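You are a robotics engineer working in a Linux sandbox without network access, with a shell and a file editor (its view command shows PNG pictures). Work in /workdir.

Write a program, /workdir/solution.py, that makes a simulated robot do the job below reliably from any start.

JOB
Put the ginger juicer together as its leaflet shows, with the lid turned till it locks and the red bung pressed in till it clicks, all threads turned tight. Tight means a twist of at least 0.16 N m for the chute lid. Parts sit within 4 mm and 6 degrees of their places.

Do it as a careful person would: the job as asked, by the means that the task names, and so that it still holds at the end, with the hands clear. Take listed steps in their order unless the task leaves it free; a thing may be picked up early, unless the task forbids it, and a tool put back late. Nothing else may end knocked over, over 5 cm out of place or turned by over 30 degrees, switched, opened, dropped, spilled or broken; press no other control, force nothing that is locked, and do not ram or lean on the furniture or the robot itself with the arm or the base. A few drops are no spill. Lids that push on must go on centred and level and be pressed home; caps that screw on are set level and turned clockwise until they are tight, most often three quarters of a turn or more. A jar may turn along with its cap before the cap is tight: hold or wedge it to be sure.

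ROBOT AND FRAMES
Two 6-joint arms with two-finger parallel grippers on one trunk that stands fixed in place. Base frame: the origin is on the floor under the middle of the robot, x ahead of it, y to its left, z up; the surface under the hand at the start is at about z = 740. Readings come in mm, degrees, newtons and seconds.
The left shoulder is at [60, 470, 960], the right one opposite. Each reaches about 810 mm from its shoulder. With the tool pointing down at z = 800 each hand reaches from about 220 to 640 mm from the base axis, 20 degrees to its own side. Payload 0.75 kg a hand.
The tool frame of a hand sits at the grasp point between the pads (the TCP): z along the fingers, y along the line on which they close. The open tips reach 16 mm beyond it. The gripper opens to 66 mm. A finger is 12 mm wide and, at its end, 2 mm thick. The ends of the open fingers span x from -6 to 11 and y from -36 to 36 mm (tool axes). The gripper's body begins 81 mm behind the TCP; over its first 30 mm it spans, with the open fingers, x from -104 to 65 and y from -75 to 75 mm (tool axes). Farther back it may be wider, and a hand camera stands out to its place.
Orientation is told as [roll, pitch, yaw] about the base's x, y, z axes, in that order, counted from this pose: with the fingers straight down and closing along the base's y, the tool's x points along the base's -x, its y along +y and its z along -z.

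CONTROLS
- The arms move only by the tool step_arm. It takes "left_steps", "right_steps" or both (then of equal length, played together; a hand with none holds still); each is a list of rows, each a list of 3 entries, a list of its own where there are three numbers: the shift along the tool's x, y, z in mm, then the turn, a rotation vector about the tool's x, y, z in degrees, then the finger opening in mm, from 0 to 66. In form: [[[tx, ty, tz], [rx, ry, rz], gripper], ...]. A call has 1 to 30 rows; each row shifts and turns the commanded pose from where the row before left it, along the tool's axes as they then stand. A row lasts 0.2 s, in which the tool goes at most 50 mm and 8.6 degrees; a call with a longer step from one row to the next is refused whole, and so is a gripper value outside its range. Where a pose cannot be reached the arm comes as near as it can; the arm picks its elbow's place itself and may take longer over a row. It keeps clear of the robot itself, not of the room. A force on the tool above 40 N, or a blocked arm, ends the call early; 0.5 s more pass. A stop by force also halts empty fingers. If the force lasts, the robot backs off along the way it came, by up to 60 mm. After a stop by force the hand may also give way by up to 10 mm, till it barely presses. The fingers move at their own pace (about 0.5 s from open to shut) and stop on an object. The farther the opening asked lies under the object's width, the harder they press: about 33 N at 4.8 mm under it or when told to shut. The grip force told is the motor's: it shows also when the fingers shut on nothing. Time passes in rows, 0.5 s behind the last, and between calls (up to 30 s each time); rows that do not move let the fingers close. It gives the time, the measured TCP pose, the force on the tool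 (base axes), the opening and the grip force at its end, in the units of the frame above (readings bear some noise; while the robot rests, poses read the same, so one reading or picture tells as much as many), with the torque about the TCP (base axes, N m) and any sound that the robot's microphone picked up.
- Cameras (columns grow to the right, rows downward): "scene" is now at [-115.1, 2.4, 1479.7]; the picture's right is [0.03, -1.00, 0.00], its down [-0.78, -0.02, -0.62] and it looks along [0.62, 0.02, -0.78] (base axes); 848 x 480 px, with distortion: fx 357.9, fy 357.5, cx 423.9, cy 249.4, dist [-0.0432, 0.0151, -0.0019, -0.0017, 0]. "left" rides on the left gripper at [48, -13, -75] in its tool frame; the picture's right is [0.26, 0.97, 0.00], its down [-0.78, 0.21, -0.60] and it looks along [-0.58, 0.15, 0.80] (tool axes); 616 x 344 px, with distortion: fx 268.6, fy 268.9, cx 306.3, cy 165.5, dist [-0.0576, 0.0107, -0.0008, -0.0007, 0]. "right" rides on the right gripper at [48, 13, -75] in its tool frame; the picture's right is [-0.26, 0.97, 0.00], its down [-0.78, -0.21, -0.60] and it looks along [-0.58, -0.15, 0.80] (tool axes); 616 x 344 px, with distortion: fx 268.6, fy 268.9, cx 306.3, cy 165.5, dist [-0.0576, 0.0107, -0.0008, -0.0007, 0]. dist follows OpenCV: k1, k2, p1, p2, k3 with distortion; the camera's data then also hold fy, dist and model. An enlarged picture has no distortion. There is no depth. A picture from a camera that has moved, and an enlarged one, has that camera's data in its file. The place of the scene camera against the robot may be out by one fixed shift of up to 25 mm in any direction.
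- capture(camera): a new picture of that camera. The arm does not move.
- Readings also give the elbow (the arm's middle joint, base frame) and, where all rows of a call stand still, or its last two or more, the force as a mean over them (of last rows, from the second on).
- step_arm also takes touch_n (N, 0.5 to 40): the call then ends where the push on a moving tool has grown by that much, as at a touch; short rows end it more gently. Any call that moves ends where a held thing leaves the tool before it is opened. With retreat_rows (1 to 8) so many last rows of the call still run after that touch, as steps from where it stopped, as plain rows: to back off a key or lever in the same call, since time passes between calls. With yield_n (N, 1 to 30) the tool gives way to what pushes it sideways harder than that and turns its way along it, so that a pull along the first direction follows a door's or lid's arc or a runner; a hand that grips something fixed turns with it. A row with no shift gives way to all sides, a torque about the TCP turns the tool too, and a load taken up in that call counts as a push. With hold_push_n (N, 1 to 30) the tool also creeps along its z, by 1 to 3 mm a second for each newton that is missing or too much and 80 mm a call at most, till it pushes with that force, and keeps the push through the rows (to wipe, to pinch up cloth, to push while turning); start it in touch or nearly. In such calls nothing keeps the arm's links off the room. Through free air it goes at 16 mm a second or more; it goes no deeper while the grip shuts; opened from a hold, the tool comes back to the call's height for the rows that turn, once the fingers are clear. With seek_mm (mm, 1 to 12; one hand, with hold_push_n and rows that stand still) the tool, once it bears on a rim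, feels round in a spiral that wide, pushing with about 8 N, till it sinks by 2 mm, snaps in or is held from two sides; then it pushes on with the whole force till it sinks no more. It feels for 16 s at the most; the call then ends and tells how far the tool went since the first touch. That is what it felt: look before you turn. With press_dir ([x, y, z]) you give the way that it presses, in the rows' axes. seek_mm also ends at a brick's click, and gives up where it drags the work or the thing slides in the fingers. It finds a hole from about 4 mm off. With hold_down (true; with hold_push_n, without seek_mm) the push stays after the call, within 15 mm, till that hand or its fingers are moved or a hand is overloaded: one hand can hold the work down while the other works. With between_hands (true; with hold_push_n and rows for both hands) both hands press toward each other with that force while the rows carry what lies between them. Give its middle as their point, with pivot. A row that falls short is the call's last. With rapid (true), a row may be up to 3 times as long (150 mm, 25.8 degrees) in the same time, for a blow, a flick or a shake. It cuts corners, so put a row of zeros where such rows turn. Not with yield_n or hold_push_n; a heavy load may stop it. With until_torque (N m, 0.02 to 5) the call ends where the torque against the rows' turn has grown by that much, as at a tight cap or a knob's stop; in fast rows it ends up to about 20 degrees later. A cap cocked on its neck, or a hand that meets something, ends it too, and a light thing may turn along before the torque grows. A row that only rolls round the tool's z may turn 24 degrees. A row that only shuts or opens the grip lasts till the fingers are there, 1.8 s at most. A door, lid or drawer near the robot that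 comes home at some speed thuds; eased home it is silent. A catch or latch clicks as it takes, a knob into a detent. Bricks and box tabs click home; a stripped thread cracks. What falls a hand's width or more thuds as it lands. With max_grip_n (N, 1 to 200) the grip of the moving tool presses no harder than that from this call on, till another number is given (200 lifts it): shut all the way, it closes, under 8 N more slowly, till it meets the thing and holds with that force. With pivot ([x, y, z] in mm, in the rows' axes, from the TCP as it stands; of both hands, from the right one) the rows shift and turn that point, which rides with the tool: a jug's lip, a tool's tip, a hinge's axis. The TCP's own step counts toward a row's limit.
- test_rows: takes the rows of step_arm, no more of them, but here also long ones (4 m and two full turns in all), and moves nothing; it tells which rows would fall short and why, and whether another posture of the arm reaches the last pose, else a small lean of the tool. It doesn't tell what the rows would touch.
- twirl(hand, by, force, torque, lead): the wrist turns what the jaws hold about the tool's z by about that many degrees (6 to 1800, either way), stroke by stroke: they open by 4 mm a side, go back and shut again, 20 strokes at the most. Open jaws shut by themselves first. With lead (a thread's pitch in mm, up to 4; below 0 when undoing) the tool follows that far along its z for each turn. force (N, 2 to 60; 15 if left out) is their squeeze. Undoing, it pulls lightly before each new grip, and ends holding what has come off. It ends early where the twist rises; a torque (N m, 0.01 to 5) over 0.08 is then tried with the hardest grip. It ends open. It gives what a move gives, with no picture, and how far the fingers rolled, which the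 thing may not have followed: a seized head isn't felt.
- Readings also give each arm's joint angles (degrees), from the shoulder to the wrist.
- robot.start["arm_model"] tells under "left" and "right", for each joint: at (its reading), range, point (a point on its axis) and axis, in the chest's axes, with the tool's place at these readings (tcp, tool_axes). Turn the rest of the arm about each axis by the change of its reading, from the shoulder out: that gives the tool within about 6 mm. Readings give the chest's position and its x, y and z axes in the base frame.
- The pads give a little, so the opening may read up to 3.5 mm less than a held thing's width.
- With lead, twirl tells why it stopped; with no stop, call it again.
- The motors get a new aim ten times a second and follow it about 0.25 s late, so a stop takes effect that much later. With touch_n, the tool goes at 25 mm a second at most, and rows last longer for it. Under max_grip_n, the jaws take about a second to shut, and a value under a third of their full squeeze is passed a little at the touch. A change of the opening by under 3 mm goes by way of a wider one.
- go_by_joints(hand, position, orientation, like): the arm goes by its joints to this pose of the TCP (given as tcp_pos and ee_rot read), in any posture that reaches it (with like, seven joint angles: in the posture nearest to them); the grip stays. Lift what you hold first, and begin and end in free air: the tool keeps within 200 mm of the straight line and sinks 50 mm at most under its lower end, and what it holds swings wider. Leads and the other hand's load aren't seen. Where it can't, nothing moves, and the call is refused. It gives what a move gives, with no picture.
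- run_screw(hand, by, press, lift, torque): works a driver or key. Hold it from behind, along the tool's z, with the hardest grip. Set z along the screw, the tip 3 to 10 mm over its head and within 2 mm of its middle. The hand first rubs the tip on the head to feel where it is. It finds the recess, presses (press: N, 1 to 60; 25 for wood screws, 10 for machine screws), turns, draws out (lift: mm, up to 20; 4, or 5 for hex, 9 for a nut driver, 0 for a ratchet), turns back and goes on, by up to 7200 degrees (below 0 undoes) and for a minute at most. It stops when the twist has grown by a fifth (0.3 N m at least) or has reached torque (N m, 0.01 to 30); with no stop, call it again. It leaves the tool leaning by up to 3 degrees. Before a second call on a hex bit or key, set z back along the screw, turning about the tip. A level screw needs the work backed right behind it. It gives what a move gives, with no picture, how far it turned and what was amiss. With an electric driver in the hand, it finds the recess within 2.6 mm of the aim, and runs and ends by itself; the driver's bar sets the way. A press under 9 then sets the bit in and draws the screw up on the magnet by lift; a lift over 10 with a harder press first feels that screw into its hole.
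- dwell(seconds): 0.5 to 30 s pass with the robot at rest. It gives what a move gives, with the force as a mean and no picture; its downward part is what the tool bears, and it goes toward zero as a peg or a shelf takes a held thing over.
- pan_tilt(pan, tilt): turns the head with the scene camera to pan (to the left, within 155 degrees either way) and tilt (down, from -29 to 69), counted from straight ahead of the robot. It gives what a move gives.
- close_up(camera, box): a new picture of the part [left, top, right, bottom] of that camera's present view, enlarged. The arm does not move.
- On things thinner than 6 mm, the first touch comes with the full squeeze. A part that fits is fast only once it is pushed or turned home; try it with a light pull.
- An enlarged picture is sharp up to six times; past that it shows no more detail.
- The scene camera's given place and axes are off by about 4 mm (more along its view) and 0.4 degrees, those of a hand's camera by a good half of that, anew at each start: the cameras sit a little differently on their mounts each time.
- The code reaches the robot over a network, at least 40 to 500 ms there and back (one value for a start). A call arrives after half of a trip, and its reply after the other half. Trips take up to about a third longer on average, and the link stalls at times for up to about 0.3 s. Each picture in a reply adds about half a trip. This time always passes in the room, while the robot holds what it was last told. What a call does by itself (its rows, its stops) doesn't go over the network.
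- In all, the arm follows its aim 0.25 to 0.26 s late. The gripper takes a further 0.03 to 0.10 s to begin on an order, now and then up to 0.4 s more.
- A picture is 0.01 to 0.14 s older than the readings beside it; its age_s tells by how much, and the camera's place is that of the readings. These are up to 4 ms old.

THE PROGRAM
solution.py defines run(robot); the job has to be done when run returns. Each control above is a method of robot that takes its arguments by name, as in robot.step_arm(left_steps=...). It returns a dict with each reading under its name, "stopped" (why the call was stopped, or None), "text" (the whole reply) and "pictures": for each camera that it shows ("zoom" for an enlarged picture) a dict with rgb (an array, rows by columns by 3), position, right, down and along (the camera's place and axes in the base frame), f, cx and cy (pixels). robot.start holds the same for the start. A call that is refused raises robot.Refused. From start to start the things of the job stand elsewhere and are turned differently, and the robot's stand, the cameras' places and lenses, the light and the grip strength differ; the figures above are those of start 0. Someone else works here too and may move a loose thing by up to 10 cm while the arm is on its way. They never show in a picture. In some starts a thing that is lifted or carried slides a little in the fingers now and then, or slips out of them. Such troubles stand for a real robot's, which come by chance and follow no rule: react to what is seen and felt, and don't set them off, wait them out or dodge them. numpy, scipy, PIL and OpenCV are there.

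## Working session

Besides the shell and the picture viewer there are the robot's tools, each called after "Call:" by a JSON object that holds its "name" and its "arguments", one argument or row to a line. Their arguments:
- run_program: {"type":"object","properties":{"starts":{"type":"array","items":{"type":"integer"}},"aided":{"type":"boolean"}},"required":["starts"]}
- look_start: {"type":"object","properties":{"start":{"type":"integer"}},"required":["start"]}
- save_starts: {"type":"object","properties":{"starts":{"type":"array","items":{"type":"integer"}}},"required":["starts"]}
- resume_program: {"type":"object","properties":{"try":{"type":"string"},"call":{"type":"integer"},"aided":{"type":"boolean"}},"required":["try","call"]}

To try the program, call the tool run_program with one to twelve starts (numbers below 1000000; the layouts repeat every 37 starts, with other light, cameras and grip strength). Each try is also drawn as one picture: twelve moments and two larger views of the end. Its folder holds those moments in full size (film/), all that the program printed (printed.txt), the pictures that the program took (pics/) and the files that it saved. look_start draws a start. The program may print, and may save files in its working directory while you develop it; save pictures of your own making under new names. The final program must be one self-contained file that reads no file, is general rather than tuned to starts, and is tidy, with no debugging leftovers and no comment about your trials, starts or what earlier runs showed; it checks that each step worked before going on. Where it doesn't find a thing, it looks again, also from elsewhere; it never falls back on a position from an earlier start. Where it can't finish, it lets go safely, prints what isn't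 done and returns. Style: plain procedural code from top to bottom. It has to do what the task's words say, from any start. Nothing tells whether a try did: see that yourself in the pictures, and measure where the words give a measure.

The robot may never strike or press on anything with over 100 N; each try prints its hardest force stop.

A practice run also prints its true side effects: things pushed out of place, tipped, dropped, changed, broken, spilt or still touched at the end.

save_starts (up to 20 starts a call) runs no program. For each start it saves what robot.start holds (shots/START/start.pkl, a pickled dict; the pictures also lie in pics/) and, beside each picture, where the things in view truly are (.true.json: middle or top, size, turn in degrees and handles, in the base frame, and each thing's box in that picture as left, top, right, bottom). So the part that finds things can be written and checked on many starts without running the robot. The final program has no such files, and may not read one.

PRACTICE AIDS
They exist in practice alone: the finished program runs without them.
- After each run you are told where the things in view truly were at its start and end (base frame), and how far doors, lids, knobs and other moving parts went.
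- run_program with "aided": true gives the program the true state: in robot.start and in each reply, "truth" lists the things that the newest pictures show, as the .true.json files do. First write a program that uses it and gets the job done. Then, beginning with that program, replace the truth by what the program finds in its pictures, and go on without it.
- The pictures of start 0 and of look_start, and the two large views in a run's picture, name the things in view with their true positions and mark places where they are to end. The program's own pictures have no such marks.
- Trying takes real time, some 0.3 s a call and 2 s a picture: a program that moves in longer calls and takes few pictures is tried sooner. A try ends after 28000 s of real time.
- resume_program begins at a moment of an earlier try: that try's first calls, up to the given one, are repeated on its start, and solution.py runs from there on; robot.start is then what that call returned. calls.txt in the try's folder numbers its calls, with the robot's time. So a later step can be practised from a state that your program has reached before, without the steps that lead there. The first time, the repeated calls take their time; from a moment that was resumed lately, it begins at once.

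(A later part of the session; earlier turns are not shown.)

```bash
cd /workdir; cat src/10_geometry.py src/20_shapes.py
```

```text
import collections
import contextlib
import functools
import itertools

import cv2
import numpy as np
from scipy.ndimage import maximum_filter
from scipy.spatial import ConvexHull, cKDTree
from scipy.spatial.transform import Rotation

UP = np.array([0.0, 0.0, 1.0])


# ---------------------------------------------------------------- poses

def unit(v):
    v = np.asarray(v, float)
    return v / np.maximum(np.linalg.norm(v, axis=-1, keepdims=True), 1e-12)


def turn(vector_deg):
    return cv2.Rodrigues(np.radians(np.asarray(vector_deg, float)))[0]


def turn_of(R):
    return Rotation.from_matrix(R).as_rotvec(degrees=True)


def frame(p=(0, 0, 0), R=None):
    T = np.eye(4)
    T[:3, 3] = p
    if R is not None:
        T[:3, :3] = R
    return T


def inverse(T):
    return frame(-T[:3, :3].T @ T[:3, 3], T[:3, :3].T)


def apply(T, points):
    return np.asarray(points, float) @ T[:3, :3].T + T[:3, 3]


def twist(six, pivot):
    """The motion that shifts by six[:3] (mm) and turns by six[3:] (degrees) about the pivot."""
    R = turn(six[3:])
    return frame(pivot + six[:3] - R @ pivot, R)


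def between(A, B, share):
    return frame(A[:3, 3] + share * (B[:3, 3] - A[:3, 3]), turn(share * turn_of(B[:3, :3] @ A[:3, :3].T)) @ A[:3, :3])


def angle_between(a, b):
    return float(np.degrees(np.arccos(np.clip(unit(a) @ unit(b), -1, 1))))


def swing(a, b):
    """The shortest rotation that takes direction a to direction b."""
    axis = np.cross(a, b)
    if np.linalg.norm(axis) < 1e-9:
        axis = np.cross(a, [0.8, 0.6, 0.0])
    return turn(unit(axis) * angle_between(a, b))


def heading(degrees):
    return np.array([np.cos(np.radians(degrees)), np.sin(np.radians(degrees)), 0.0])


def bearing(v):
    return float(np.degrees(np.arctan2(v[1], v[0])))


def wrap(degrees):
    return (degrees + 180.0) % 360.0 - 180.0


# ---------------------------------------------------------------- solids

def lathe(profile, colour, at=(0, 0), drawn=True):
    """A solid of revolution. The profile (radius, height) runs up the outside and down the inside."""
    a = np.array(profile, float)
    b = np.roll(a, -1, axis=0)
    normal = unit(np.c_[b[:, 1] - a[:, 1], a[:, 0] - b[:, 0]])
    before = np.roll(normal, 1, axis=0)
    centre = np.array([at[0], at[1], 0.0])
    edges = [np.zeros((0, 10))]
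    for (r, z), n0, n1 in zip(a, before, normal):
        if drawn and r > 0 and n0 @ n1 < 0.9:
            phi = np.linspace(0, 2 * np.pi, int(24 + 1.2 * r), endpoint=False)
            out = np.c_[np.cos(phi), np.sin(phi), 0 * phi]
            n = unit(n0 + n1)
            edges.append(np.c_[centre + r * out + z * UP, np.cross(UP, out), n[0] * out + n[1] * UP, np.ones_like(phi)])
    used = a[:, 0] + b[:, 0] > 0
    return dict(a=a[used], b=b[used], normal=normal[used], centre=centre, colour=colour, drawn=drawn,
                edges=np.vstack(edges), profile=a)


def block(corners, colour, drawn=True, pitch=4.0):
    """The convex solid around some points."""
    corners = np.array(corners, float)
    hull = ConvexHull(corners)
    edges = [np.zeros((0, 10))]
    for i, (face, others) in enumerate(zip(hull.simplices, hull.neighbors)):
        for k, j in enumerate(others):
            n0, n1 = hull.equations[i, :3], hull.equations[j, :3]
            if drawn and j > i and n0 @ n1 < 0.85:
                p, q = corners[np.delete(face, k)]
                count = int(np.clip(np.linalg.norm(q - p) / pitch, 1, 40))
                s = (np.arange(count)[:, None] + 0.5) / count
                edges.append(np.c_[p + s * (q - p), np.tile(np.r_[unit(q - p), unit(n0 + n1), 1.0], (count, 1))])
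    planes = np.unique(hull.equations.round(6), axis=0)
    return dict(planes=planes, corners=corners[hull.vertices], colour=colour, drawn=drawn, edges=np.vstack(edges))


def box(x, y, z, colour, **options):
    return block([(a, b, c) for a in x for b in y for c in z], colour, **options)


def slab(half_x, half_y, radius, z, colour, **options):
    """A plate with rounded corners."""
    outline = [(sx * (half_x - radius + radius * np.cos(a)), sy * (half_y - radius + radius * np.sin(a)))
               for sx in (-1, 1) for sy in (-1, 1) for a in np.radians(np.arange(0, 91, 22.5))]
    return block([(x, y, h) for x, y in outline for h in z], colour, **options)


def skin_of(solid, pitch=5.0):
    """Points all over a solid's surface, with their normals."""
    out = []
    if 'planes' in solid:
        hull = ConvexHull(solid['corners'])
        for face, plane in zip(hull.simplices, hull.equations):
            p, q, r = solid['corners'][face]
            n = int(np.clip(max(np.linalg.norm(q - p), np.linalg.norm(r - p), np.linalg.norm(r - q)) / pitch, 1, 30))
            out += [np.r_[p + (q - p) * i / n + (r - p) * j / n, plane[:3]] for i in range(n + 1) for j in range(n + 1 - i)]
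        out = np.array(out)
        return out[np.unique(np.round(out[:, :3] / (0.7 * pitch)), axis=0, return_index=True)[1]]
    for a, b, n in zip(solid['a'], solid['b'], solid['normal']):
        count = int(np.ceil(np.linalg.norm(b - a) / pitch))
        for r, z in a + (b - a) * (np.arange(count)[:, None] + 0.5) / count:
            phi = np.linspace(0, 2 * np.pi, int(4 + 2 * np.pi * r / pitch), endpoint=False)
            radial = np.c_[np.cos(phi), np.sin(phi), 0 * phi]
            out.append(np.c_[solid['centre'] + r * radial + z * UP, n[0] * radial + n[1] * UP])
    return np.vstack(out)


def shape(*solids, pitch=5.0, cord=None):
    """A rigid thing made of solids and perhaps a round cord (path, radius), with creases, surface points and bounding ball."""
    solids = [dict(s, skin=skin_of(s, pitch)) for s in solids]
    skin = np.vstack([s['skin'] for s in solids])
    middle = (skin[:, :3].min(0) + skin[:, :3].max(0)) / 2
    return dict(solids=solids, edges=np.vstack([s['edges'] for s in solids]), skin=skin, middle=middle, cord=cord,
                colours=np.concatenate([[s['colour']] * len(s['skin']) for s in solids]),
                reach=np.linalg.norm(skin[:, :3] - middle, axis=1).max() + 3)


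def hides(form, points, eye):
    """Which points (in the shape's frame) the shape hides from the eye."""
    hidden = np.zeros(len(points), bool)
    ray = eye - points
    s = np.clip(((form['middle'] - points) * ray).sum(1) / (ray * ray).sum(1), 0, 1)
    near = np.flatnonzero(np.linalg.norm(points + s[:, None] * ray - form['middle'], axis=1) < form['reach'])
    for solid in form['solids']:
        if solid['colour'] == 'clear' or not len(near):
            continue
        o, d = points[near], ray[near]
        if 'planes' in solid:
            height = o @ solid['planes'][:, :3].T + solid['planes'][:, 3]
            rate = d @ solid['planes'][:, :3].T + 1e-9
            t = -height / rate
            hit = np.maximum(np.where(rate < 0, t, 0).max(1), 0) < np.minimum(np.where(rate > 0, t, 1).min(1), 1)
        else:
            o = o - solid['centre']
            z0 = solid['a'][:, 1]
            rise = solid['b'][:, 1] - z0
            rise = np.where(np.abs(rise) < 0.01, 0.01, rise)
            slope = (solid['b'][:, 0] - solid['a'][:, 0]) / rise
            r, dr = solid['a'][:, 0] + slope * (o[:, 2:] - z0), slope * d[:, 2:]
            A = (d[:, :2] ** 2).sum(1)[:, None] - dr * dr + 1e-9
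            B = (o[:, :2] * d[:, :2]).sum(1)[:, None] - r * dr
            disc = B * B - A * ((o[:, :2] ** 2).sum(1)[:, None] - r * r)
            root = np.sqrt(np.maximum(disc, 0))
            hit = np.zeros(len(near), bool)
            for t in ((-B - root) / A, (-B + root) / A):
                along = (o[:, 2:] + t * d[:, 2:] - z0) / rise
                hit |= ((disc > 0) & (t > 0) & (t < 1) & (along >= 0) & (along <= 1)).any(1)
        hidden[near[hit]] = True
        near = near[~hit]
    return hidden


def outline_of(form, eye):
    """Creases and contour lines seen from the eye: rows of point, tangent, outward normal, weight."""
    rows = [form['edges']]
    if form['cord']:
        path, radius = form['cord']
        along = unit(np.gradient(path, axis=0))
        out = unit(np.cross(along, path - eye))
        rows += [np.c_[path + s * radius * out, along, s * out, np.ones(len(path))] for s in (-1, 1)]
    for solid in form['solids']:
        if 'planes' in solid or not solid['drawn']:
            continue
        e = eye - solid['centre']
        away, towards = max(np.hypot(e[0], e[1]), 1e-6), np.arctan2(e[1], e[0])
        for a, b, n in zip(solid['a'], solid['b'], solid['normal']):
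            count = int(np.linalg.norm(b - a) / 3.0)
            c = (a[0] - n[1] / n[0] * (e[2] - a[1])) / away if n[0] > 0.1 else 9
            if count and abs(c) < 0.98:
                rz = a + (b - a) * (np.arange(count)[:, None] + 0.5) / count
                for phi in (towards + np.arccos(c), towards - np.arccos(c)):
                    out = np.array([np.cos(phi), np.sin(phi), 0.0])
                    same = np.r_[n[0] * UP - n[1] * out, n[0] * out + n[1] * UP, 1.0]
                    rows.append(np.c_[solid['centre'] + rz[:, :1] * out + rz[:, 1:] * UP, np.tile(same, (count, 1))])
    return np.vstack(rows)


def gap_to(form, points):
    """Distance of points (in the shape's frame) from the shape; negative inside."""
    gap = np.full(len(points), 1e3)
    for solid in form['solids']:
        if 'planes' in solid:
            own = (points @ solid['planes'][:, :3].T + solid['planes'][:, 3]).max(1)
        else:
            q = points - solid['centre']
            r, z = np.hypot(q[:, 0], q[:, 1])[:, None], q[:, 2:]
            (r0, z0), (dr, dz) = solid['a'].T, (solid['b'] - solid['a']).T
            s = np.clip(((r - r0) * dr + (z - z0) * dz) / (dr * dr + dz * dz), 0, 1)
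            own = np.hypot(r - r0 - s * dr, z - z0 - s * dz).min(1)
            crossed = ((z0 > z) != (z0 + dz > z)) & (r < r0 + dr * (z - z0) / np.where(dz == 0, 1, dz))
            own = np.where(crossed.sum(1) % 2, -own, own)
        gap = np.minimum(gap, own)
    return gap



# ---------------------------------------------------------------- the juicer, the board and the hands (mm)

TABLE_Z, BOARD_Z = 740.0, 752.0
DECK_X, DECK_Z = 192.0, 843.0
BOARD_HALF = np.array([379.7, 167.3])
RING_X = 99.1
HOLDER_DEPTH = 6.0
SHAFT_END = 13.0


def cup_shape(colour):
    return shape(lathe([(0, 0), (27.1, 0), (28.4, 1.3), (28.4, 72), (25.4, 72), (25.4, 3), (0, 3)], colour))


def base_shape():
    solids = [slab(135.8, 59.8, 33.2, (0, 9.4), 'dark'),
              lathe([(0, 9.4), (58.2, 9.4), (58.2, 81.9), (51.9, 99.5), (0, 99.5)], 'white'),
              lathe([(45.6, 99.8), (51.2, 99.8), (51.2, 109), (47.6, 109), (45.6, 106)], 'steel'),
              lathe([(0, 100), (5.4, 100), (5.4, 121), (2.7, 125), (0, 125)], 'steel'),
              box((-13.2, 13.2), (53.3, 64.9), (60, 94.3), 'fork')]
    for s in (-1, 1):
        solids.append(lathe([(29.6, 9.4), (34.1, 9.4), (34.1, 17), (30.9, 17), (29.6, 14.7)], 'dark', at=(s * RING_X, 0)))
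        solids.append(block([(s * x, y, z) for y in (53.3, 64.9)
                             for x, z in ((6, 94.3), (13.9, 94.3), (13.9, 127.8), (9.7, 127.8), (6, 121))], 'fork'))
    return shape(*solids)


def auger_shape():
    s = np.linspace(0, 1, 80)
    radius = 22.2 - 4.0 * s
    thread = np.c_[radius * np.cos(4 * np.pi * s), radius * np.sin(4 * np.pi * s), 7.0 + 29.4 * s]
    return shape(lathe([(0, 0), (22.3, 0), (16, 40), (0, 40)], 'brown'),
                 lathe([(0, 40), (8, 40), (8, 53.9), (6.7, 55.2), (0, 55.2)], 'steel'), cord=(thread, 3.9))


def leaflet_shape():
    def leaning(solid, middle, colour, **options):
        return block((solid['corners'][:, ::-1] + middle) @ turn([0, -30, 0]), colour, **options)
    return shape(leaning(box((-149, 149), (-209, 209), (0, 2), 'white'), (0, 0, 149), 'white'),
                 leaning(slab(32.5, 73.3, 18, (-1, 0), 'dark'), (0, -120, 44), 'dark'),
                 leaning(slab(12, 32, 8, (-1, 0), 'dark'), (0, 40, 32), 'dark', drawn=False), pitch=14)


SHAPES = {
    'board': shape(slab(*BOARD_HALF, 8.4, (0, 12), 'wood'), pitch=40),
    'leaflet': leaflet_shape(),
    'base': base_shape(),
    'holder': shape(lathe([(7, 0), (15.9, 0), (15.9, 13.9), (7, 13.9)], 'wood'), pitch=3.5),
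    'juice cup': cup_shape('green'),
    'pulp cup': cup_shape('dark'),
    'sieve': shape(lathe([(0, 0), (21.5, 0), (23.5, 2), (23.5, 14), (29.1, 14), (29.1, 24.1), (24.9, 24.1), (20.8, 14.2),
                          (18.9, 4.1), (0, 4.1)], 'grey'), pitch=4),
    'bowl': shape(lathe([(8.8, 0), (42.7, 0), (44.6, 1.9), (44.6, 61.4), (40.9, 61.4), (40.9, 5.2), (8.8, 5.2)], 'clear'),
                  box((-91.3, -43), (-11.7, 11.7), (13, 25.3), 'green'),
                  lathe([(6.1, 25.3), (10.4, 25.3), (10.4, 33.8), (6.1, 33.8)], 'green', at=(-77.3, 0)),
                  box((43, 89.2), (-14.6, 14.6), (14, 31.8), 'dark'),
                  box((-4.6, 4.6), (43, 63.6), (12.6, 35.8), 'dark')),
    'bung': shape(lathe([(0, 0), (4, 0), (5.5, 1.5), (5.5, 8), (10.4, 8), (10.4, 20.3), (9.2, 22.2), (0, 22.2)], 'red'), pitch=3),
    'cage': shape(lathe([(35, 40), (39.7, 40), (39.7, 49.9), (36.1, 49.9), (35, 48.3)], 'orange'),
                  lathe([(35, 0), (37, 0), (39.7, 2.8), (39.7, 6.8), (35, 6.8)], 'orange'), pitch=4),
    'strainer': shape(lathe([(30.4, 44.7), (33.7, 44.7), (33.7, 55.6), (31.3, 55.6), (30.4, 54)], 'dark'),
                      lathe([(30.4, 8.6), (33.7, 8.6), (33.7, 44.7), (30.4, 44.7)], 'mesh', drawn=False),
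                      lathe([(29, 0), (31.3, 0), (32.2, 3), (32.2, 8.6), (27, 8.6)], 'dark')),
    'auger': auger_shape(),
    'lid': shape(lathe([(45.5, 0), (49.1, 0), (49.1, 12.7), (48, 14.6), (24.3, 14.6), (24.3, 53.3), (21, 53.3), (19.8, 51.7),
                        (19.8, 10.6), (45.5, 10.6)], 'dark')),
    'hopper': shape(lathe([(15.7, 0), (17.4, 0), (18.8, 1.4), (18.8, 14), (23, 14), (29.5, 19.9), (29.5, 32), (25.85, 32),
                           (25.85, 20.2), (15.7, 18.4)], 'white'), pitch=4),
    'pusher': shape(lathe([(0, 0), (12.5, 0), (14.2, 1.7), (14.2, 43.9), (20.9, 43.9), (20.9, 48.9), (11, 48.9), (12.5, 73),
                           (11.7, 76), (10.1, 78), (0, 78)], 'green'), pitch=4),
}


def part(seat, entry, into, grips, fall=0.0, sinks=0.0):
    """Where a part is set on the base, how far above that it starts to engage, what takes it, how it can be held
    (radius and height of the pads' middle, thickness there, and 1 from the top or -1 from the bottom),
    how far it may slide home by itself, and how much lower it ends when it is fastened."""
    return dict(seat=np.array(seat, float), entry=entry, into=into, grips=grips, fall=fall, sinks=sinks)


CUP_GRIPS = [(0, 58, 56.8, 1), (26.9, 67, 3.0, 1), (0, 24, 56.8, -1)]
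PARTS = {
    'juice cup': part((-RING_X, 0, 9.4), 8, 'base', CUP_GRIPS),
    'pulp cup': part((RING_X, 0, 9.4), 8, 'base', CUP_GRIPS),
    'sieve': part((-RING_X, 0, 67.4), 14, 'juice cup', [(0, 20.5, 58.2, 1), (27, 20.5, 4.2, 1), (0, 6, 47.0, -1)], fall=2),
    'bowl': part((0, 0, 100), 25, 'base', [(42.7, 54.5, 3.7, 1)]),
    'bung': part((-77.3, 0, 132.1), 2, 'bowl', [(0, 17, 20.8, 1), (0, 13, 20.8, -1)], sinks=6.3),
    'cage': part((0, 0, 105.2), 56, 'bowl', [(37.4, 45, 4.7, 1), (37.4, 4, 4.7, -1)], fall=19),
    'strainer': part((0, 0, 105.2), 56, 'cage', [(32, 50.5, 3.3, 1), (30, 4.5, 4.5, -1)], fall=12),
    'auger': part((0, 0, 105.2), 56, 'strainer', [(0, 49, 16.0, 1), (0, 12, 46.0, -1)], fall=4),
    'lid': part((0, 0, 156), 6, 'bowl', [(0, 40, 48.6, 1), (47.3, 5, 3.6, -1)], sinks=3.0),
    'hopper': part((0, 0, 189), 17, 'lid', [(0, 27, 59.0, 1), (27.7, 27.5, 3.7, 1), (0, 7, 37.6, -1)]),
    'pusher': part((0, 0, 165), 56, 'hopper', [(0, 65, 24.0, 1), (0, 24, 28.4, -1)], fall=2),
}

WIDEST = 66.0
PAD = np.array([3.9, 0.0, 12.0])


def finger_solids(side, spare):
    """The end and the root of a finger whose tip touches y = 0, thickened by some spare."""
    def level(z, x0, x1, y0, y1):
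        return [(x, side * y, z) for x in (x0 - spare, x1 + spare) for y in (y0 - spare, y1 + spare)]
    waist = level(-25, -15.2, 17.2, 3.7, 19.1)
    end = block(level(16 + spare, -1, 8.8, -0.1, 1.8) + waist, 'dark', drawn=not spare, pitch=1.5)
    edges = end['edges']
    end['edges'] = edges[(edges[:, 2] > -24) & ((edges[:, 6] < 0.3) | (side * edges[:, 7] > -0.3))]
    root = block(waist + level(-46, -26, 27, 5.6, 26.5) + level(-54, -27, 28.5, 6.5, 27) + level(-72, -19, 19, 7, 27),
                 'dark', drawn=False)
    return end, root


FINGER_ENDS = {side: shape(finger_solids(side, 0)[0], pitch=4.5) for side in (-1, 1)}
FINGER_ROOTS = {side: shape(finger_solids(side, 0)[1], pitch=14) for side in (-1, 1)}
FINGER_SCREENS = {side: shape(*finger_solids(side, 1.2), pitch=14) for side in (-1, 1)}
PALM = shape(box((-20, 20), (-76, 76), (-100, -69), 'dark', drawn=False),
             box((19, 65), (-24, 24), (-111, -65), 'dark', drawn=False),
             block([(x, y, z) for y in (-25, 25) for x, z in ((-19, -81), (-104, -88), (-112, -100), (-100, -145), (-19, -135))],
                   'dark', drawn=False),
             box((-40, 30), (-32, 32), (-215, -100), 'dark', drawn=False), pitch=16)
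LIMB = shape(lathe([(0, -20), (36, -20), (36, 320), (0, 320)], 'dark', drawn=False), pitch=25)
```

```bash
cd /workdir; cat src/30_fitting.py src/40_arm.py src/50_motion.py
```

```text
# ---------------------------------------------------------------- fitting models to pictures

PIXEL_CENTRE = 0.5
DIRECTIONS = 6


def view_of(picture):
    R = np.column_stack([picture['right'], picture['down'], picture['along']]).astype(float)
    u, _, vt = np.linalg.svd(R)
    return dict(T=frame(picture['position'], u @ vt), image=np.asarray(picture['rgb'], np.float32)[..., :3],
                f=np.array([picture['f'], picture.get('fy', picture['f'])]), c=np.array([picture['cx'], picture['cy']]),
                dist=np.array(picture.get('dist', np.zeros(5)), float), screens=[])


def project(view, points):
    """Pixels and depths of points in the room."""
    p = (np.atleast_2d(points) - view['T'][:3, 3]) @ view['T'][:3, :3]
    x, y = np.clip(p[:, :2] / np.maximum(p[:, 2:], 1.0), -2, 2).T
    if view['dist'].any():
        k1, k2, p1, p2, k3 = view['dist']
        r2 = x * x + y * y
        grow = 1 + r2 * (k1 + r2 * (k2 + r2 * k3))
        x, y = x * grow + 2 * p1 * x * y + p2 * (r2 + 2 * x * x), y * grow + p1 * (r2 + 2 * y * y) + 2 * p2 * x * y
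    return np.column_stack([x, y]) * view['f'] + (view['c'] - PIXEL_CENTRE), p[:, 2]


def in_picture(view, pixels, depth, margin=3):
    h, w = view['image'].shape[:2]
    return (depth > 25) & (pixels > margin).all(1) & (pixels[:, 0] < w - 1 - margin) & (pixels[:, 1] < h - 1 - margin)


def unhidden(view, points, bodies):
    free = np.ones(len(points), bool)
    for body in bodies:
        back = inverse(body['T'])
        free[free] = ~hides(body['shape'], apply(back, points[free]), apply(back, view['T'][:3, 3]))
    return free


def edges_in(view, body, others=(), most=5000):
    """The visible edge points of a body: places in the room, pixels, and normals in the picture."""
    T = body['T']
    rows = outline_of(body['shape'], apply(inverse(T), view['T'][:3, 3]))
    rows = rows[::1 + len(rows) // most]
    points = apply(T, rows[:, :3])
    pixels, depth = project(view, points)
    keep = in_picture(view, pixels, depth)
    lifted = apply(T, rows[keep, :3] + 0.25 * rows[keep, 6:9])
    keep[keep] = unhidden(view, lifted, [body] + [b for b in others if b is not body] + view['screens'])
    points, pixels = points[keep], pixels[keep]
    along = unit(project(view, points + 0.1 * rows[keep, 3:6] @ T[:3, :3].T)[0] - pixels)
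    return points, pixels, np.c_[-along[:, 1], along[:, 0]]


def edge_profiles(view, pixels, normals, span):
    """How strongly the picture changes across each edge point, from -span to span pixels along its normal."""
    steps = np.arange(-span - 1, span + 2, dtype=np.float32)
    line = pixels[:, None] + steps[None, :, None] * normals[:, None]
    side = np.c_[normals[:, 1], -normals[:, 0]][:, None]
    colour = sum(cv2.remap(view['image'], (line + k * side).astype(np.float32), None, cv2.INTER_LINEAR,
                           borderMode=cv2.BORDER_REPLICATE) for k in (-2, -1, 0, 1, 2)) / 5
    level = (colour[:, 2:] + colour[:, :-2]).mean(2) / 2
    return np.linalg.norm(colour[:, 2:] - colour[:, :-2], axis=2) / np.sqrt(0.4 + level / 200)


def edge_peaks(profiles, span, count=6):
    """The best few edges on each profile: offsets in pixels and strengths from 0 to 1."""
    left, mid, right = profiles[:, :-2], profiles[:, 1:-1], profiles[:, 2:]
    power = np.maximum(mid - 4.0, 0)
    strength = np.where((mid > left) & (mid >= right), power / (power + 14.0), 0)
    offset = np.arange(-span + 1, span) + 0.5 * (left - right) / np.minimum(left - 2 * mid + right, -1e-6)
    best = np.argsort(-strength, axis=1)[:, :count]
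    strength = np.take_along_axis(strength, best, 1)
    return np.where(strength > 0, np.take_along_axis(offset, best, 1), 1e3), strength


def freedom(members, pivot, mm, degrees, axes=None):
    """Bodies and views that may be off together, by about so many mm along and degrees about three axes."""
    axes = np.eye(3) if axes is None else axes
    root = np.zeros((6, 6))
    root[:3, :3], root[3:, 3:] = axes * np.broadcast_to(mm, 3), axes * np.broadcast_to(degrees, 3)
    return dict(members=list(members), pivot=np.array(pivot, float), root=root)


def gather(views, bodies, others, freedoms, spread, widest):
    """Edge evidence for all bodies in all views, and how each edge point moves with the unknowns."""
    found = []
    for view in views:
        for body in bodies:
            signs = [any(m is body for m in f['members']) - any(m is view for m in f['members']) for f in freedoms]
            if not any(signs):
                continue
            points, pixels, normals = edges_in(view, body, list(bodies) + list(others))
            if len(points) < 4:
                continue
            pull = np.column_stack([((project(view, points + 0.1 * e)[0] - pixels) * normals).sum(1) * 10 for e in np.eye(3)])
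            J = np.hstack([s * np.c_[pull, np.radians(np.cross(points - f['pivot'], pull))] @ f['root']
                           for s, f in zip(signs, freedoms)])
            span = int(np.clip(2.5 * np.linalg.norm(J @ spread, axis=1).max() + 4, 5, widest))
            offset, strength = edge_peaks(edge_profiles(view, pixels, normals, span), span)
            found.append((J, offset, strength))
    return [np.concatenate(column) for column in zip(*found)] if found else None


def climb(J, offset, strength, start, steps, widths, trust):
    """Slide many guesses onto the edges at once; gives them, their scores and the information of the first."""
    J32, offset, strength = J.astype(np.float32), offset.astype(np.float32), strength.astype(np.float32)
    for width in widths:
        width = np.float32(width) * np.ones((len(J), 1), np.float32) if np.isscalar(width) else width[:, None].astype(np.float32)
        miss = offset - (steps.astype(np.float32) @ J32.T)[:, :, None]
        weight = strength * np.exp(np.maximum(-0.5 * (miss / width) ** 2, -30))
        total = weight.sum(2)
        share = trust / (total + 0.15) / width[:, 0] ** 2
        information = (J32.T * (share * total)[:, None]) @ J32 + np.eye(J.shape[1])
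        force = (share * (weight * miss).sum(2)) @ J - (start + steps)
        steps = steps + np.linalg.solve(information, force[:, :, None])[:, :, 0]
    score = trust * np.log(total / 0.15 + 1).sum(1) - 0.5 * ((start + steps) ** 2).sum(1)
    return steps, score, information


def fit(views, bodies, freedoms, others=(), guesses=24, rounds=3):
    """Move the members of the freedoms till the bodies' edges lie on the pictures' edges.

    Gives, for each body, the share of its visible edge points that found an edge and their number;
    each freedom is left with its shift and with the uncertainty that remains.
    """
    size = 6 * len(freedoms)
    members = {id(m): (m, m['T'].copy()) for f in freedoms for m in f['members']}
    state, spread = np.zeros(size), np.eye(size)
    random = np.random.default_rng(0)
    for k in range(rounds):
        evidence = gather(views, bodies, others, freedoms, spread, 45)
        if evidence is None:
            break
        J, offset, strength = evidence
        thin = slice(None, None, 1 + len(J) // 450 if k < rounds - 1 else 1)
        J, offset, strength = J[thin], offset[thin], strength[thin]
        sway = np.linalg.norm(J @ spread, axis=1)
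        count = guesses if k == 0 else guesses // 3 if k < rounds - 1 else 1
        steps = random.normal(size=(max(count, 1), size)) @ spread.T
        steps[0] = 0
        widths = [np.maximum(sway * s, 1.0) for s in (0.5, 0.5, 0.35, 0.25, 0.18, 0.12, 0.08)] + [1.0, 1.0, 0.8, 0.8]
        steps, score, information = climb(J, offset, strength, state, steps, widths, min(0.6, 120 / len(J)))
        state = state + steps[score.argmax()]
        remaining = np.linalg.inv(information[score.argmax()])
        spread = np.linalg.cholesky(9 * remaining / (k + 1) + np.eye(size) * 0.04 / (k + 1) ** 3)
        for m, T in members.values():
            m['T'] = T
        for i, f in reversed(list(enumerate(freedoms))):
            own = slice(6 * i, 6 * i + 6)
            f['shift'], f['doubt'] = f['root'] @ state[own], f['root'] @ remaining[own, own] @ f['root'].T
            for m in f['members']:
                m['T'] = twist(f['shift'], f['pivot']) @ m['T']
    for f in freedoms:
        f.setdefault('shift', np.zeros(6))
        f.setdefault('doubt', f['root'] @ f['root'].T)
    return support(views, bodies, others)


def direction_of(normals):
    return np.round(np.arctan2(normals[:, 1], normals[:, 0]) / np.pi * DIRECTIONS).astype(int) % DIRECTIONS


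def balanced(kinds):
    """Weights that add up to one and give a rare kind more say than its numbers would."""
    weights = np.bincount(kinds)[kinds] ** -0.6
    return weights / max(weights.sum(), 1e-9)


def support(views, bodies, others=()):
    """For each body: the share of its visible edge points that lie on an edge of the picture, and their number."""
    shares = []
    for body in bodies:
        met, kinds = [np.zeros(0, bool)], [np.zeros(0, int)]
        for v, view in enumerate(views):
            _, pixels, normals = edges_in(view, body, list(bodies) + list(others))
            if len(pixels):
                offset, strength = edge_peaks(edge_profiles(view, pixels, normals, 5), 5)
                met.append(((np.abs(offset) < 1.1) & (strength > 0.15)).any(1))
                kinds.append(direction_of(normals) + DIRECTIONS * v)
        met = np.concatenate(met)
        shares.append((float(met @ balanced(np.concatenate(kinds))), len(met)))
    return shares

# ---------------------------------------------------------------- the arms

HANDS = ('left', 'right')
TOOL_DOWN = np.diag([-1.0, 1.0, -1.0])
SHOULDER = {'left': np.array([60.0, 470.0, 960.0]), 'right': np.array([60.0, -470.0, 960.0])}
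UPPER_ARM, FOREARM, HAND_LENGTH, CRANK = 305.9, 300.0, 199.8, 11.31
JOINT_LOW = np.array([-150.0, -95.0, 24.0, -165.0, 14.0, -169.0])
JOINT_HIGH = np.array([150.0, 67.0, 165.0, 165.0, 122.0, 169.0])


def about_y(degrees):
    c, s = np.cos(np.radians(degrees)), np.sin(np.radians(degrees))
    return np.array([[c, 0, s], [0, 1, 0], [-s, 0, c]])


def about_z(degrees):
    c, s = np.cos(np.radians(degrees)), np.sin(np.radians(degrees))
    return np.array([[c, -s, 0], [s, c, 0], [0, 0, 1]])


def links(hand, q):
    """Frames of the upper arm, the forearm, the wrist and the tool; z runs along each."""
    upper = frame(SHOULDER[hand], about_z(q[0]) @ about_y(q[1] + CRANK))
    fore = frame(upper[:3, 3] + UPPER_ARM * upper[:3, 2], about_z(q[0]) @ about_y(q[1] + q[2]) @ about_z(q[3]))
    wrist = frame(fore[:3, 3] + FOREARM * fore[:3, 2], fore[:3, :3] @ about_y(q[4]))
    return upper, fore, wrist, frame(wrist[:3, 3] + HAND_LENGTH * wrist[:3, 2], wrist[:3, :3] @ about_z(q[5]))


def tool_at(hand, q):
    return links(hand, q)[3]


def joints_for(hand, T, slack=0.0):
    """Joint angles that put the tool at T, well inside their ranges and away from a straight wrist; or None."""
    x, y, z = T[:3, 3] - HAND_LENGTH * T[:3, 2] - SHOULDER[hand]
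    bend = (x * x + y * y + z * z - UPPER_ARM ** 2 - FOREARM ** 2) / (2 * UPPER_ARM * FOREARM)
    if abs(bend) >= 1:
        return None
    bend = np.arccos(bend)
    lean = np.arctan2(np.hypot(x, y), z) - np.arctan2(FOREARM * np.sin(bend), UPPER_ARM + FOREARM * np.cos(bend))
    azimuth = np.degrees(np.arctan2(y, x))
    W = (about_z(azimuth) @ about_y(np.degrees(lean + bend))).T @ T[:3, :3]
    q = np.r_[azimuth, np.degrees(lean) - CRANK, np.degrees(bend) + CRANK,
              np.degrees([np.arctan2(W[1, 2], W[0, 2]), np.arccos(np.clip(W[2, 2], -1, 1)), np.arctan2(W[2, 1], -W[2, 0])])]
    return q if (q > JOINT_LOW - slack).all() and (q < JOINT_HIGH + slack).all() else None


def jacobian(hand, q):
    """How the tool shifts (mm) and turns (degrees) for a degree of each joint."""
    upper, fore, wrist, tool = links(hand, q)
    axes = np.array([UP, upper[:3, 1], upper[:3, 1], fore[:3, 2], wrist[:3, 1], tool[:3, 2]])
    centres = np.array([upper[:3, 3], upper[:3, 3], fore[:3, 3], wrist[:3, 3], wrist[:3, 3], tool[:3, 3]])
    return np.vstack([np.radians(np.cross(axes, tool[:3, 3] - centres)).T, axes.T])


def read_pose(reply, hand):
    R = Rotation.from_euler('xyz', reply[hand + '_ee_rot'], degrees=True).as_matrix()
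    return frame(reply[hand + '_tcp_pos'], R @ TOOL_DOWN)



# ---------------------------------------------------------------- where a hand truly is

SAG = np.array([0.0, 0.15, 0.15, 0.4, 0.4, 0.0])
STICTION = np.array([0.11, 0.05, 0.08, 0.17, 0.19, 0.17])
LOAD_STICTION = np.array([0.0, 0.1, 0.1, 0.0, 0.0, 0.0])
ROOM_PIVOT = np.array([450.0, 0.0, 800.0])
OFFSET, FLEX, TOOL, ROOM, LOCAL = slice(0, 6), slice(6, 12), slice(12, 18), slice(18, 24), slice(24, 30)
ERROR_PRIOR = np.r_[0.8, 0.8, 1.0, 1.5, 1.5, 1.5, 0, 0.08, 0.08, 0.5, 0.5, 0, 3, 3, 3, 1.2, 1.2, 1.2,
                    11, 11, 3, 0.4, 0.4, 0.6, 0.9, 0.9, 0.9, 0.3, 0.3, 0.3]


def weight_torques(hand, q):
    """What the arm's own weight puts on each joint (N m)."""
    upper, fore, wrist, tool = links(hand, q)
    at_wrist = 7.8 * (tool[:3, 3] - 10 * tool[:3, 0] - 110 * tool[:3, 2] - wrist[:3, 3])
    at_elbow = at_wrist + (7.8 * FOREARM + 7.4 * 170) * fore[:3, 2]
    at_shoulder = at_elbow + (15.2 * UPPER_ARM + 7.8 * 200) * upper[:3, 2]
    pairs = ((upper[:3, 1], at_shoulder), (upper[:3, 1], at_elbow), (fore[:3, 2], at_wrist), (wrist[:3, 1], at_wrist))
    return np.array([0.0] + [axis[1] * moment[0] - axis[0] * moment[1] for axis, moment in pairs] + [0.0]) / 1000


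def new_arm(reply, hand):
    q = joints_for(hand, read_pose(reply, hand), 200)
    return dict(hand=hand, q=q, aim=q - SAG * weight_torques(hand, q), trim=np.zeros(6), opening=WIDEST,
                width=reply[hand + '_width'], error=np.zeros(30), doubt=np.diag(ERROR_PRIOR ** 2), oriented=False,
                held=None, grasp=None, grip=None, exit=None)


def true_pose(arm, q=None):
    """Where the fingers are in the room when the joints read q."""
    q, e = arm['q'] if q is None else q, arm['error']
    T = tool_at(arm['hand'], q + e[OFFSET] + e[FLEX] * weight_torques(arm['hand'], q)) @ twist(e[TOOL], np.zeros(3))
    T = twist(e[ROOM], ROOM_PIVOT) @ T
    return twist(e[LOCAL], T[:3, 3]) @ T


def joints_to(arm, T, slack=0.0):
    """The joint readings at which the fingers truly are at T, or None."""
    e = arm['error']
    T = inverse(twist(e[ROOM], ROOM_PIVOT)) @ twist(-e[LOCAL], T[:3, 3]) @ T @ inverse(twist(e[TOOL], np.zeros(3)))
    q = joints_for(arm['hand'], T, 30)
    if q is None:
        return None
    q = q - e[OFFSET] - e[FLEX] * weight_torques(arm['hand'], q)
    return q if (q > JOINT_LOW - slack).all() and (q < JOINT_HIGH + slack).all() else None


def error_effects(arm):
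    """How the true pose shifts and turns with each entry of the arm's error."""
    J, T = jacobian(arm['hand'], arm['q']), tool_at(arm['hand'], arm['q'])
    room = np.eye(6)
    room[:3, 3:] = np.radians(np.cross(np.eye(3), T[:3, 3] - ROOM_PIVOT)).T
    return np.hstack([J, J * weight_torques(arm['hand'], arm['q']), np.kron(np.eye(2), T[:3, :3]), room, np.eye(6)])


def learn_error(arm, shift, remaining):
    """Take in that a picture put the hand off by this shift, with this uncertainty left."""
    H = error_effects(arm)
    before = H @ arm['doubt'] @ H.T
    gain = arm['doubt'] @ H.T @ np.linalg.inv(before)
    arm['error'] = arm['error'] + gain @ shift
    arm['doubt'] = arm['doubt'] - gain @ (before - remaining) @ gain.T


def take_readings(arm, T):
    """Note a new reading of the tool. The local part of the error fades as the arm moves on."""
    q = joints_for(arm['hand'], T, 200)
    if q is None:
        return
    kept = np.ones(30)
    kept[LOCAL] = 0.985 * np.exp(-np.linalg.norm(q - arm['q']) / 40)
    arm['q'], arm['error'], arm['trim'] = q, arm['error'] * kept, arm['trim'] * kept[LOCAL]
    arm['doubt'] = arm['doubt'] * np.outer(kept, kept) + np.diag((1 - kept ** 2) * ERROR_PRIOR ** 2)


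# ---------------------------------------------------------------- moving an arm

class Trouble(Exception):
    """A step did not go as planned."""


def note_reply(job, arm, reply, aim):
    job['sounds'] += [line for line in reply['text'].splitlines() if line.startswith('heard')]
    if 'out of reach' in reply['text']:
        reply['stopped'] = reply['stopped'] or 'out of reach'
    take_readings(arm, read_pose(reply, arm['hand']))
    arm['width'], arm['joints'] = reply[arm['hand'] + '_width'], list(reply[arm['hand'] + '_joint angles'])
    arm['aim'] = aim_for(arm, arm['q'], 0) if reply['stopped'] else aim
    if arm['held']:
        job['things'][arm['held']]['T'] = true_pose(arm) @ inverse(arm['grasp'])


def aim_for(arm, q, way):
    """What to ask of the joints so that they come to rest at q, each arriving from the side given by way."""
    load = weight_torques(arm['hand'], q)
    return q - SAG * load + (STICTION + LOAD_STICTION * np.abs(load)) * way + arm['trim']


def send(job, arm, aims, **options):
    """Drive the joints' aim through these points, one row each."""
    hand = arm['hand']
    poses = [tool_at(hand, arm['aim'])]
    for goal in (tool_at(hand, q) for q in aims):
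        start, step = poses[-1], inverse(poses[-1]) @ goal
        count = 1 + int(max(np.linalg.norm(step[:3, 3]) / 48, np.linalg.norm(turn_of(step[:3, :3])) / 8.3))
        poses += [between(start, goal, (k + 1) / count) for k in range(count)]
    steps = [inverse(a) @ b for a, b in zip(poses, poses[1:])]
    rows = [[step[:3, 3].tolist(), turn_of(step[:3, :3]).tolist(), float(arm['opening'])] for step in steps]
    for first in range(0, len(rows), 30):
        reply = job['robot'].step_arm(**{hand + '_steps': rows[first:first + 30]}, **options)
        note_reply(job, arm, reply, aims[-1])
        if reply['stopped']:
            break
    return reply


def drive(job, arm, path, **options):
    """Move through these joint readings."""
    aims, behind, way = [], arm['q'], np.zeros(6)
    for q in path:
        ahead = np.abs(q - behind) > 0.1
        way, behind = np.where(ahead, np.sign(q - behind), way), np.where(ahead, q, behind)
        aims.append(aim_for(arm, q, way))
    return send(job, arm, aims, **options)


def nudge(job, arm, T, free=True):
    """A short and exact move to T. In free air, what it misses by is trimmed off the moves that follow."""
    q = joints_to(arm, T, 5)
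    if q is None or np.abs(q - arm['q']).max() > 25:
        raise Trouble('a pose is out of reach')
    way = np.sign(q - arm['q']) * np.clip(np.abs(q - arm['q']) / 0.12, 0, 1)
    aim = aim_for(arm, q, way)
    asked = tool_at(arm['hand'], aim)
    try:
        reply = job['robot'].go_by_joints(
            hand=arm['hand'], position=asked[:3, 3].tolist(), like=arm['joints'],
            orientation=Rotation.from_matrix(asked[:3, :3] @ TOOL_DOWN).as_euler('xyz', degrees=True).tolist())
        note_reply(job, arm, reply, aim)
    except job['robot'].Refused as e:  # dev
        say('REFUSED', e)  # dev
        reply = send(job, arm, [aim])  # dev
    except job['robot'].Refused:
        reply = send(job, arm, [aim])
    if free and not reply['stopped']:
        arm['trim'] = np.clip(arm['trim'] + 0.35 * (q - arm['q']), -0.8, 0.8)
    return reply


def glide(job, arm, T, pace=8.0, **options):
    """Move the fingers along a straight line to T, by about so many mm a row."""
    start = true_pose(arm)
    length = max(np.linalg.norm(T[:3, 3] - start[:3, 3]), 4 * np.linalg.norm(turn_of(T[:3, :3] @ start[:3, :3].T)))
    count = int(length / pace) + 1
    path = [joints_to(arm, between(start, T, (k + 1) / count), 5) for k in range(count)]
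    if any(q is None for q in path) or np.abs(np.diff([arm['q']] + path, axis=0)).max() > 25:
        raise Trouble('a straight move is out of reach')
    return drive(job, arm, path, **options)


def miss(arm, T, point):
    """By how much a point that rides with the tool misses where it would be with the tool at T."""
    return apply(true_pose(arm), point) - apply(T, point)


def settle(job, arm, T, point=PAD, within=0.9, weights=(1, 1, 0.5)):
    """Go to T and correct till the point is there, as far as the sticky joints let it."""
    if np.linalg.norm(miss(arm, T, point)) > 12:
        glide(job, arm, T)
    for attempt in range(8):
        if np.linalg.norm(miss(arm, T, point) * weights) < within * (1 + 0.1 * attempt):
            break
        nudge(job, arm, T)
        say('  nudge', miss(arm, T, point), arm['trim'])  # dev


def set_fingers(job, arm, opening, **options):
    arm['opening'] = float(np.clip(opening, 0, WIDEST))
    return send(job, arm, [arm['aim']], **options)


def raised(T, by, direction=UP):
    return frame(T[:3, 3] + by * direction, T[:3, :3])
```

```bash
cd /workdir; cat src/55_routes.py src/60_looking.py
```

```text
# ---------------------------------------------------------------- keeping clear

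def ground_under(job, points):
    inside = np.abs(apply(inverse(job['things']['board']['T']), points)[..., :2]) < BOARD_HALF + 2
    return np.where(points[..., 0] < DECK_X, DECK_Z, np.where(inside.all(-1), BOARD_Z, TABLE_Z))


def finger_bodies(T, width, shapes):
    return [dict(shape=shapes[side], T=T @ frame([0, side * width / 2, 0])) for side in (-1, 1)]


def arm_bodies(arm):
    """The fingers, the palm, the forearm and the upper arm, where they are now."""
    T = true_pose(arm)
    upper, fore, _, _ = links(arm['hand'], arm['q'])
    off = T @ inverse(tool_at(arm['hand'], arm['q']))
    return finger_bodies(T, arm['width'], FINGER_SCREENS) + [
        dict(shape=PALM, T=T), dict(shape=LIMB, T=off @ fore), dict(shape=LIMB, T=off @ upper)]


def surface(bodies):
    return np.vstack([apply(body['T'], body['shape']['skin'][:, :3]) for body in bodies])


def others_than(job, name):
    return [thing for other, thing in job['things'].items() if other not in (name, 'board')]


def obstacles(job, without, more=()):
    """The surfaces of all things but one, ready for distance queries."""
    return cKDTree(surface(others_than(job, without) + list(more)))


def other_arm(job, arm):
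    return job['arms'][HANDS[arm['hand'] == 'left']]


def clearance(job, tree, points, far=45.0):
    points = points[points[:, 2] < tree.maxes[2] + far]
    if not len(points):
        return far
    nearest = tree.query(points, distance_upper_bound=far)[0].min()
    return float(min(far, nearest, (points[:, 2] - ground_under(job, points)).min()))


@functools.lru_cache(64)
def hand_points(width):
    """Surface points in the tool's frame: of the finger ends, and of the rest of the hand."""
    return (surface(finger_bodies(np.eye(4), width, FINGER_ENDS)),
            surface(finger_bodies(np.eye(4), width, FINGER_ROOTS) + [dict(shape=PALM, T=np.eye(4))]))


def forearm_points(hand, q):
    return apply(links(hand, q)[1], LIMB['skin'][:, :3])


def lifted_to(arm, q, height):
    """The same hand pose at a greater height, drawn back towards the shoulder as far as that needs."""
    T = true_pose(arm, q)
    if height <= T[2, 3]:
        return q
    back = unit((SHOULDER[arm['hand']] - T[:3, 3]) * [1, 1, 0])
    for retreat in np.arange(0, 160, 15):
        high = joints_to(arm, raised(raised(T, height - T[2, 3]), retreat, back), 4)
        if high is not None and np.abs(high - q).max() < 90:
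            return high
    return q


def rows_through(hand, corners, pace=30.0):
    """Joint readings, one for each row, along straight stretches in joint space; slower at the corners."""
    path = []
    for a, b in zip(corners, corners[1:]):
        if np.abs(b - a).max() < 0.01:
            continue
        poses = [tool_at(hand, a + (b - a) * s) for s in np.linspace(0, 1, 13)]
        longest = max(max(np.linalg.norm(B[:3, 3] - A[:3, 3]) / pace, np.linalg.norm(turn_of(B[:3, :3] @ A[:3, :3].T)) / 6.5)
                      for A, B in zip(poses, poses[1:]))
        weights = np.r_[0.4, np.ones(int(12 * longest)), 0.6, 0.3]
        path += [a + (b - a) * s for s in np.cumsum(weights) / weights.sum()]
    return path or [corners[-1]]


def route(job, arm, goal):
    """Corners of a way to the goal that keeps clear, and by how much it falls short of the clearance wanted."""
    tree = obstacles(job, arm['held'], arm_bodies(other_arm(job, arm)))
    points = np.vstack(hand_points(max(arm['opening'], arm['width'])))
    if arm['held']:
        points = np.vstack([points, apply(inverse(arm['grasp']), SHAPES[arm['held']]['skin'][::3, :3])])

    def room_at(q):
        return clearance(job, tree, np.vstack([apply(true_pose(arm, q), points), forearm_points(arm['hand'], q)]))

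    ends = [(true_pose(arm, q)[:3, 3], max(room_at(q), 1.0)) for q in (arm['q'], goal)]
    ways = []
    for height in (0, 850, 890, 930, 970, 1010, 1060, 1120, 1180):
        corners = [arm['q'], lifted_to(arm, arm['q'], height), lifted_to(arm, goal, height), goal]
        shortfall = 0.0
        for q in rows_through(arm['hand'], corners, 20.0):
            place = true_pose(arm, q)[:3, 3]
            wanted = min(32.0, *[0.7 * room + 0.2 * np.linalg.norm(place - end) for end, room in ends])
            shortfall = max(shortfall, 1 - room_at(q) / wanted)
            if ways and shortfall >= min(way[1] for way in ways):
                break
        ways.append((corners, shortfall))
        if shortfall <= 0:
            break
    return min(ways, key=lambda way: way[1])


def travel(job, arm, goal):
    """Go through free air to these joint readings."""
    if goal is None:
        raise Trouble('a pose is out of reach')
    corners, shortfall = route(job, arm, goal)
    if shortfall > 0.6:
        raise Trouble('there is no clear way')
    reply = drive(job, arm, rows_through(arm['hand'], corners))
    if reply['stopped']:
        raise Trouble('a move was stopped: %s' % reply['stopped'])


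def rest_for(arm):
    """Joints that keep the arm out of the head camera's view and out of the other arm's way."""
    rest = joints_for(arm['hand'], frame([215, np.sign(SHOULDER[arm['hand']][1]) * 520, 1120], TOOL_DOWN))
    rest[5] = np.clip(arm['q'][5], -150, 150)
    return rest


def park(job, arm):
    if np.abs(rest_for(arm) - arm['q']).max() > 4:
        travel(job, arm, rest_for(arm))


# ---------------------------------------------------------------- looking with a hand's camera

def calibrate_camera(arm, reply):
    """Find where the camera sits on the hand, from the outline of the fingers in its picture."""
    view = view_of(reply['pictures'][arm['hand']])
    view['T'] = arm['nominal'] = inverse(read_pose(reply, arm['hand'])) @ view['T']
    fit([view], finger_bodies(np.eye(4), arm['width'], FINGER_ENDS), [freedom([view], view['T'][:3, 3], 2.3, 0.2)], guesses=60)
    arm['camera'], arm['views'] = view['T'], [view]


def hand_view(job, arm):
    view = view_of(job['robot'].capture(camera=arm['hand'])['pictures'][arm['hand']])
    take_readings(arm, view['T'] @ inverse(arm['nominal']))
    T = true_pose(arm)
    view['T'], view['screens'] = T @ arm['camera'], finger_bodies(T, arm['width'], FINGER_SCREENS)
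    if arm['held']:
        job['things'][arm['held']]['T'] = T @ inverse(arm['grasp'])
    return view


def middle_of(thing):
    return apply(thing['T'], thing['shape']['middle'])


def carried_by(job, name):
    """A thing and all the mounted parts that ride on it."""
    return [name] + [n for rider in job['mounted'] if PARTS[rider]['into'] == name for n in carried_by(job, rider)]


def under(name):
    """The things that a mounted part rides on, each with how far it may have slid since the last look (mm)."""
    into = PARTS[name]['into']
    return {'base': 0.3} if into == 'base' else {into: 0.9 if into == 'bowl' else 0.4, **under(into)}


def play(job, name, mm):
    """The freedom of a thing that may be off by about so many mm, staying on what it rests on."""
    thing = job['things'][name]
    members = [job['things'][n] for n in carried_by(job, name)]
    degrees = np.degrees(mm / thing['shape']['reach'])
    spin = degrees if name in ('board', 'base', 'bowl', 'auger') else 0.01
    if name in job['mounted'] or thing['T'][2, 2] > 0.9995:
        lean = min(0.5 * mm, 0.4) if name in job['mounted'] else 0.02
        return freedom(members, thing['T'][:3, 3], [mm, mm, lean], [lean, lean, spin], thing['T'][:3, :3])
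    return freedom(members, middle_of(thing), mm, [degrees, degrees, spin], thing['T'][:3, :3])


def scene_view(job, centre, size):
    """An enlarged picture from the head's camera that spans about so many mm around a point."""
    wide = job['scene']
    pixel, depth = project(wide, centre)
    height, width = wide['image'].shape[:2]
    half = np.clip(size * wide['f'][0] / depth[0] / height, 1 / 6, 1) * np.array([width, height]) / 2
    middle = np.clip(pixel[0], half, [width, height] - half)
    view = view_of(job['robot'].close_up(camera='scene', box=np.r_[middle - half, middle + half].tolist())['pictures']['zoom'])
    view['T'] = job['scene shift'] @ view['T']
    view['screens'] = [body for arm in job['arms'].values() for body in arm_bodies(arm)]
    return view


def in_view(view, thing):
    pixels, depth = project(view, middle_of(thing))
    margin = -view['f'][0] * thing['shape']['reach'] / max(depth[0], 30)
    return bool(in_picture(view, pixels, depth, margin)[0] and depth[0] < 1.6 * view['f'][0])


def fit_held(job, arm, view):
    """Find how the held part sits between the fingers; gives the freedom that it is left with."""
    thing, T = job['things'][arm['held']], true_pose(arm)
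    start, tries = thing['T'], []
    for mm, degrees, guesses in (([1.5, 0.8, 1.5], [2, 3, 2], 40), ([5, 2, 5], [5, 14, 10], 150)):
        thing['T'] = start
        slip = freedom([thing], apply(T, PAD), mm, degrees, T[:3, :3])
        share = fit([view], [thing], [slip], guesses=guesses)[0][0]
        tries.append((share - 0.04 * len(tries), thing['T'], slip))
        if share > 0.9:
            break
    _, thing['T'], slip = max(tries, key=lambda t: t[0])
    return dict(slip, root=np.linalg.cholesky(4 * slip['doubt'] + 0.1 * np.eye(6)))


def look(job, arm, from_head=None, **loose):
    """Take a picture with the hand's camera, and one of a point from the head if asked, and correct by them the
    hand's pose, its load and the loose things (name=mm).

    Gives, for each thing in view, the share of its edges that were seen and their number.
    """
    things = job['things']
    views = arm['views'] = [hand_view(job, arm)]
    if from_head is not None:
        views.append(scene_view(job, from_head, 190))
    slips = [fit_held(job, arm, views[0])] if arm['held'] else []
    names = [name for name, thing in things.items()
             if name in ('board', 'base', arm['held']) or (name != 'leaflet' and any(in_view(view, thing) for view in views))]
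    before = {name: thing['T'] for name, thing in things.items()}
    H = error_effects(arm)
    rig = dict(members=[views[0]] + views[0]['screens'] + [things[arm['held']] for _ in slips], pivot=true_pose(arm)[:3, 3],
               root=np.linalg.cholesky(H @ arm['doubt'] @ H.T))
    freedoms = [rig] + slips + [play(job, name, mm) for name, mm in loose.items() if name in names]
    guesses = int(np.clip(25 * np.abs(rig['root'][:3]).max() + 15 * max(loose.values(), default=0), 30, 250))
    seen = dict(zip(names, fit(views, [things[name] for name in names], freedoms, guesses=guesses)))
    standing = np.array([seen[name] for name in names if name != arm['held']])
    seen['all'] = (standing[:, 0] @ standing[:, 1] / max(standing[:, 1].sum(), 1), int(standing[:, 1].sum()))
    if seen['all'][0] > 0.45 and seen['all'][1] > 30:
        learn_error(arm, rig['shift'], rig['doubt'])
    else:
        for name, T in before.items():
            things[name]['T'] = T
    if arm['held']:
        arm['grasp'] = inverse(things[arm['held']]['T']) @ true_pose(arm)
    report_look(job, arm, views, seen, rig)  # dev
    return seen


def well_seen(seen, name, share=0.55):
    return name in seen and seen[name][0] > share and seen[name][1] >= 20


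def refit(job, views, name, starts, mm, degrees):
    """Fit a part to these views from each of some poses, the likeliest first, and keep what fits best."""
    thing, others, tries = job['things'][name], others_than(job, name), []
    for T in starts:
        thing['T'] = T
        loose = freedom([thing], middle_of(thing), mm, [degrees, degrees, degrees if name in YAWS else 0.01], T[:3, :3])
        share, count = fit(views, [thing], [loose], others, int(30 + 25 * mm))[0]
        tries.append((count * (share - 0.5) * (0.8 if tries else 1), share, thing['T']))
    say('refit', name, [(round(a), round(b, 2), T[:3, 3].round(1), round(angle_between(T[:3, 2], UP), 1)) for a, b, T in tries])  # dev
    _, share, thing['T'] = max(tries, key=lambda entry: entry[0])
    return share
```

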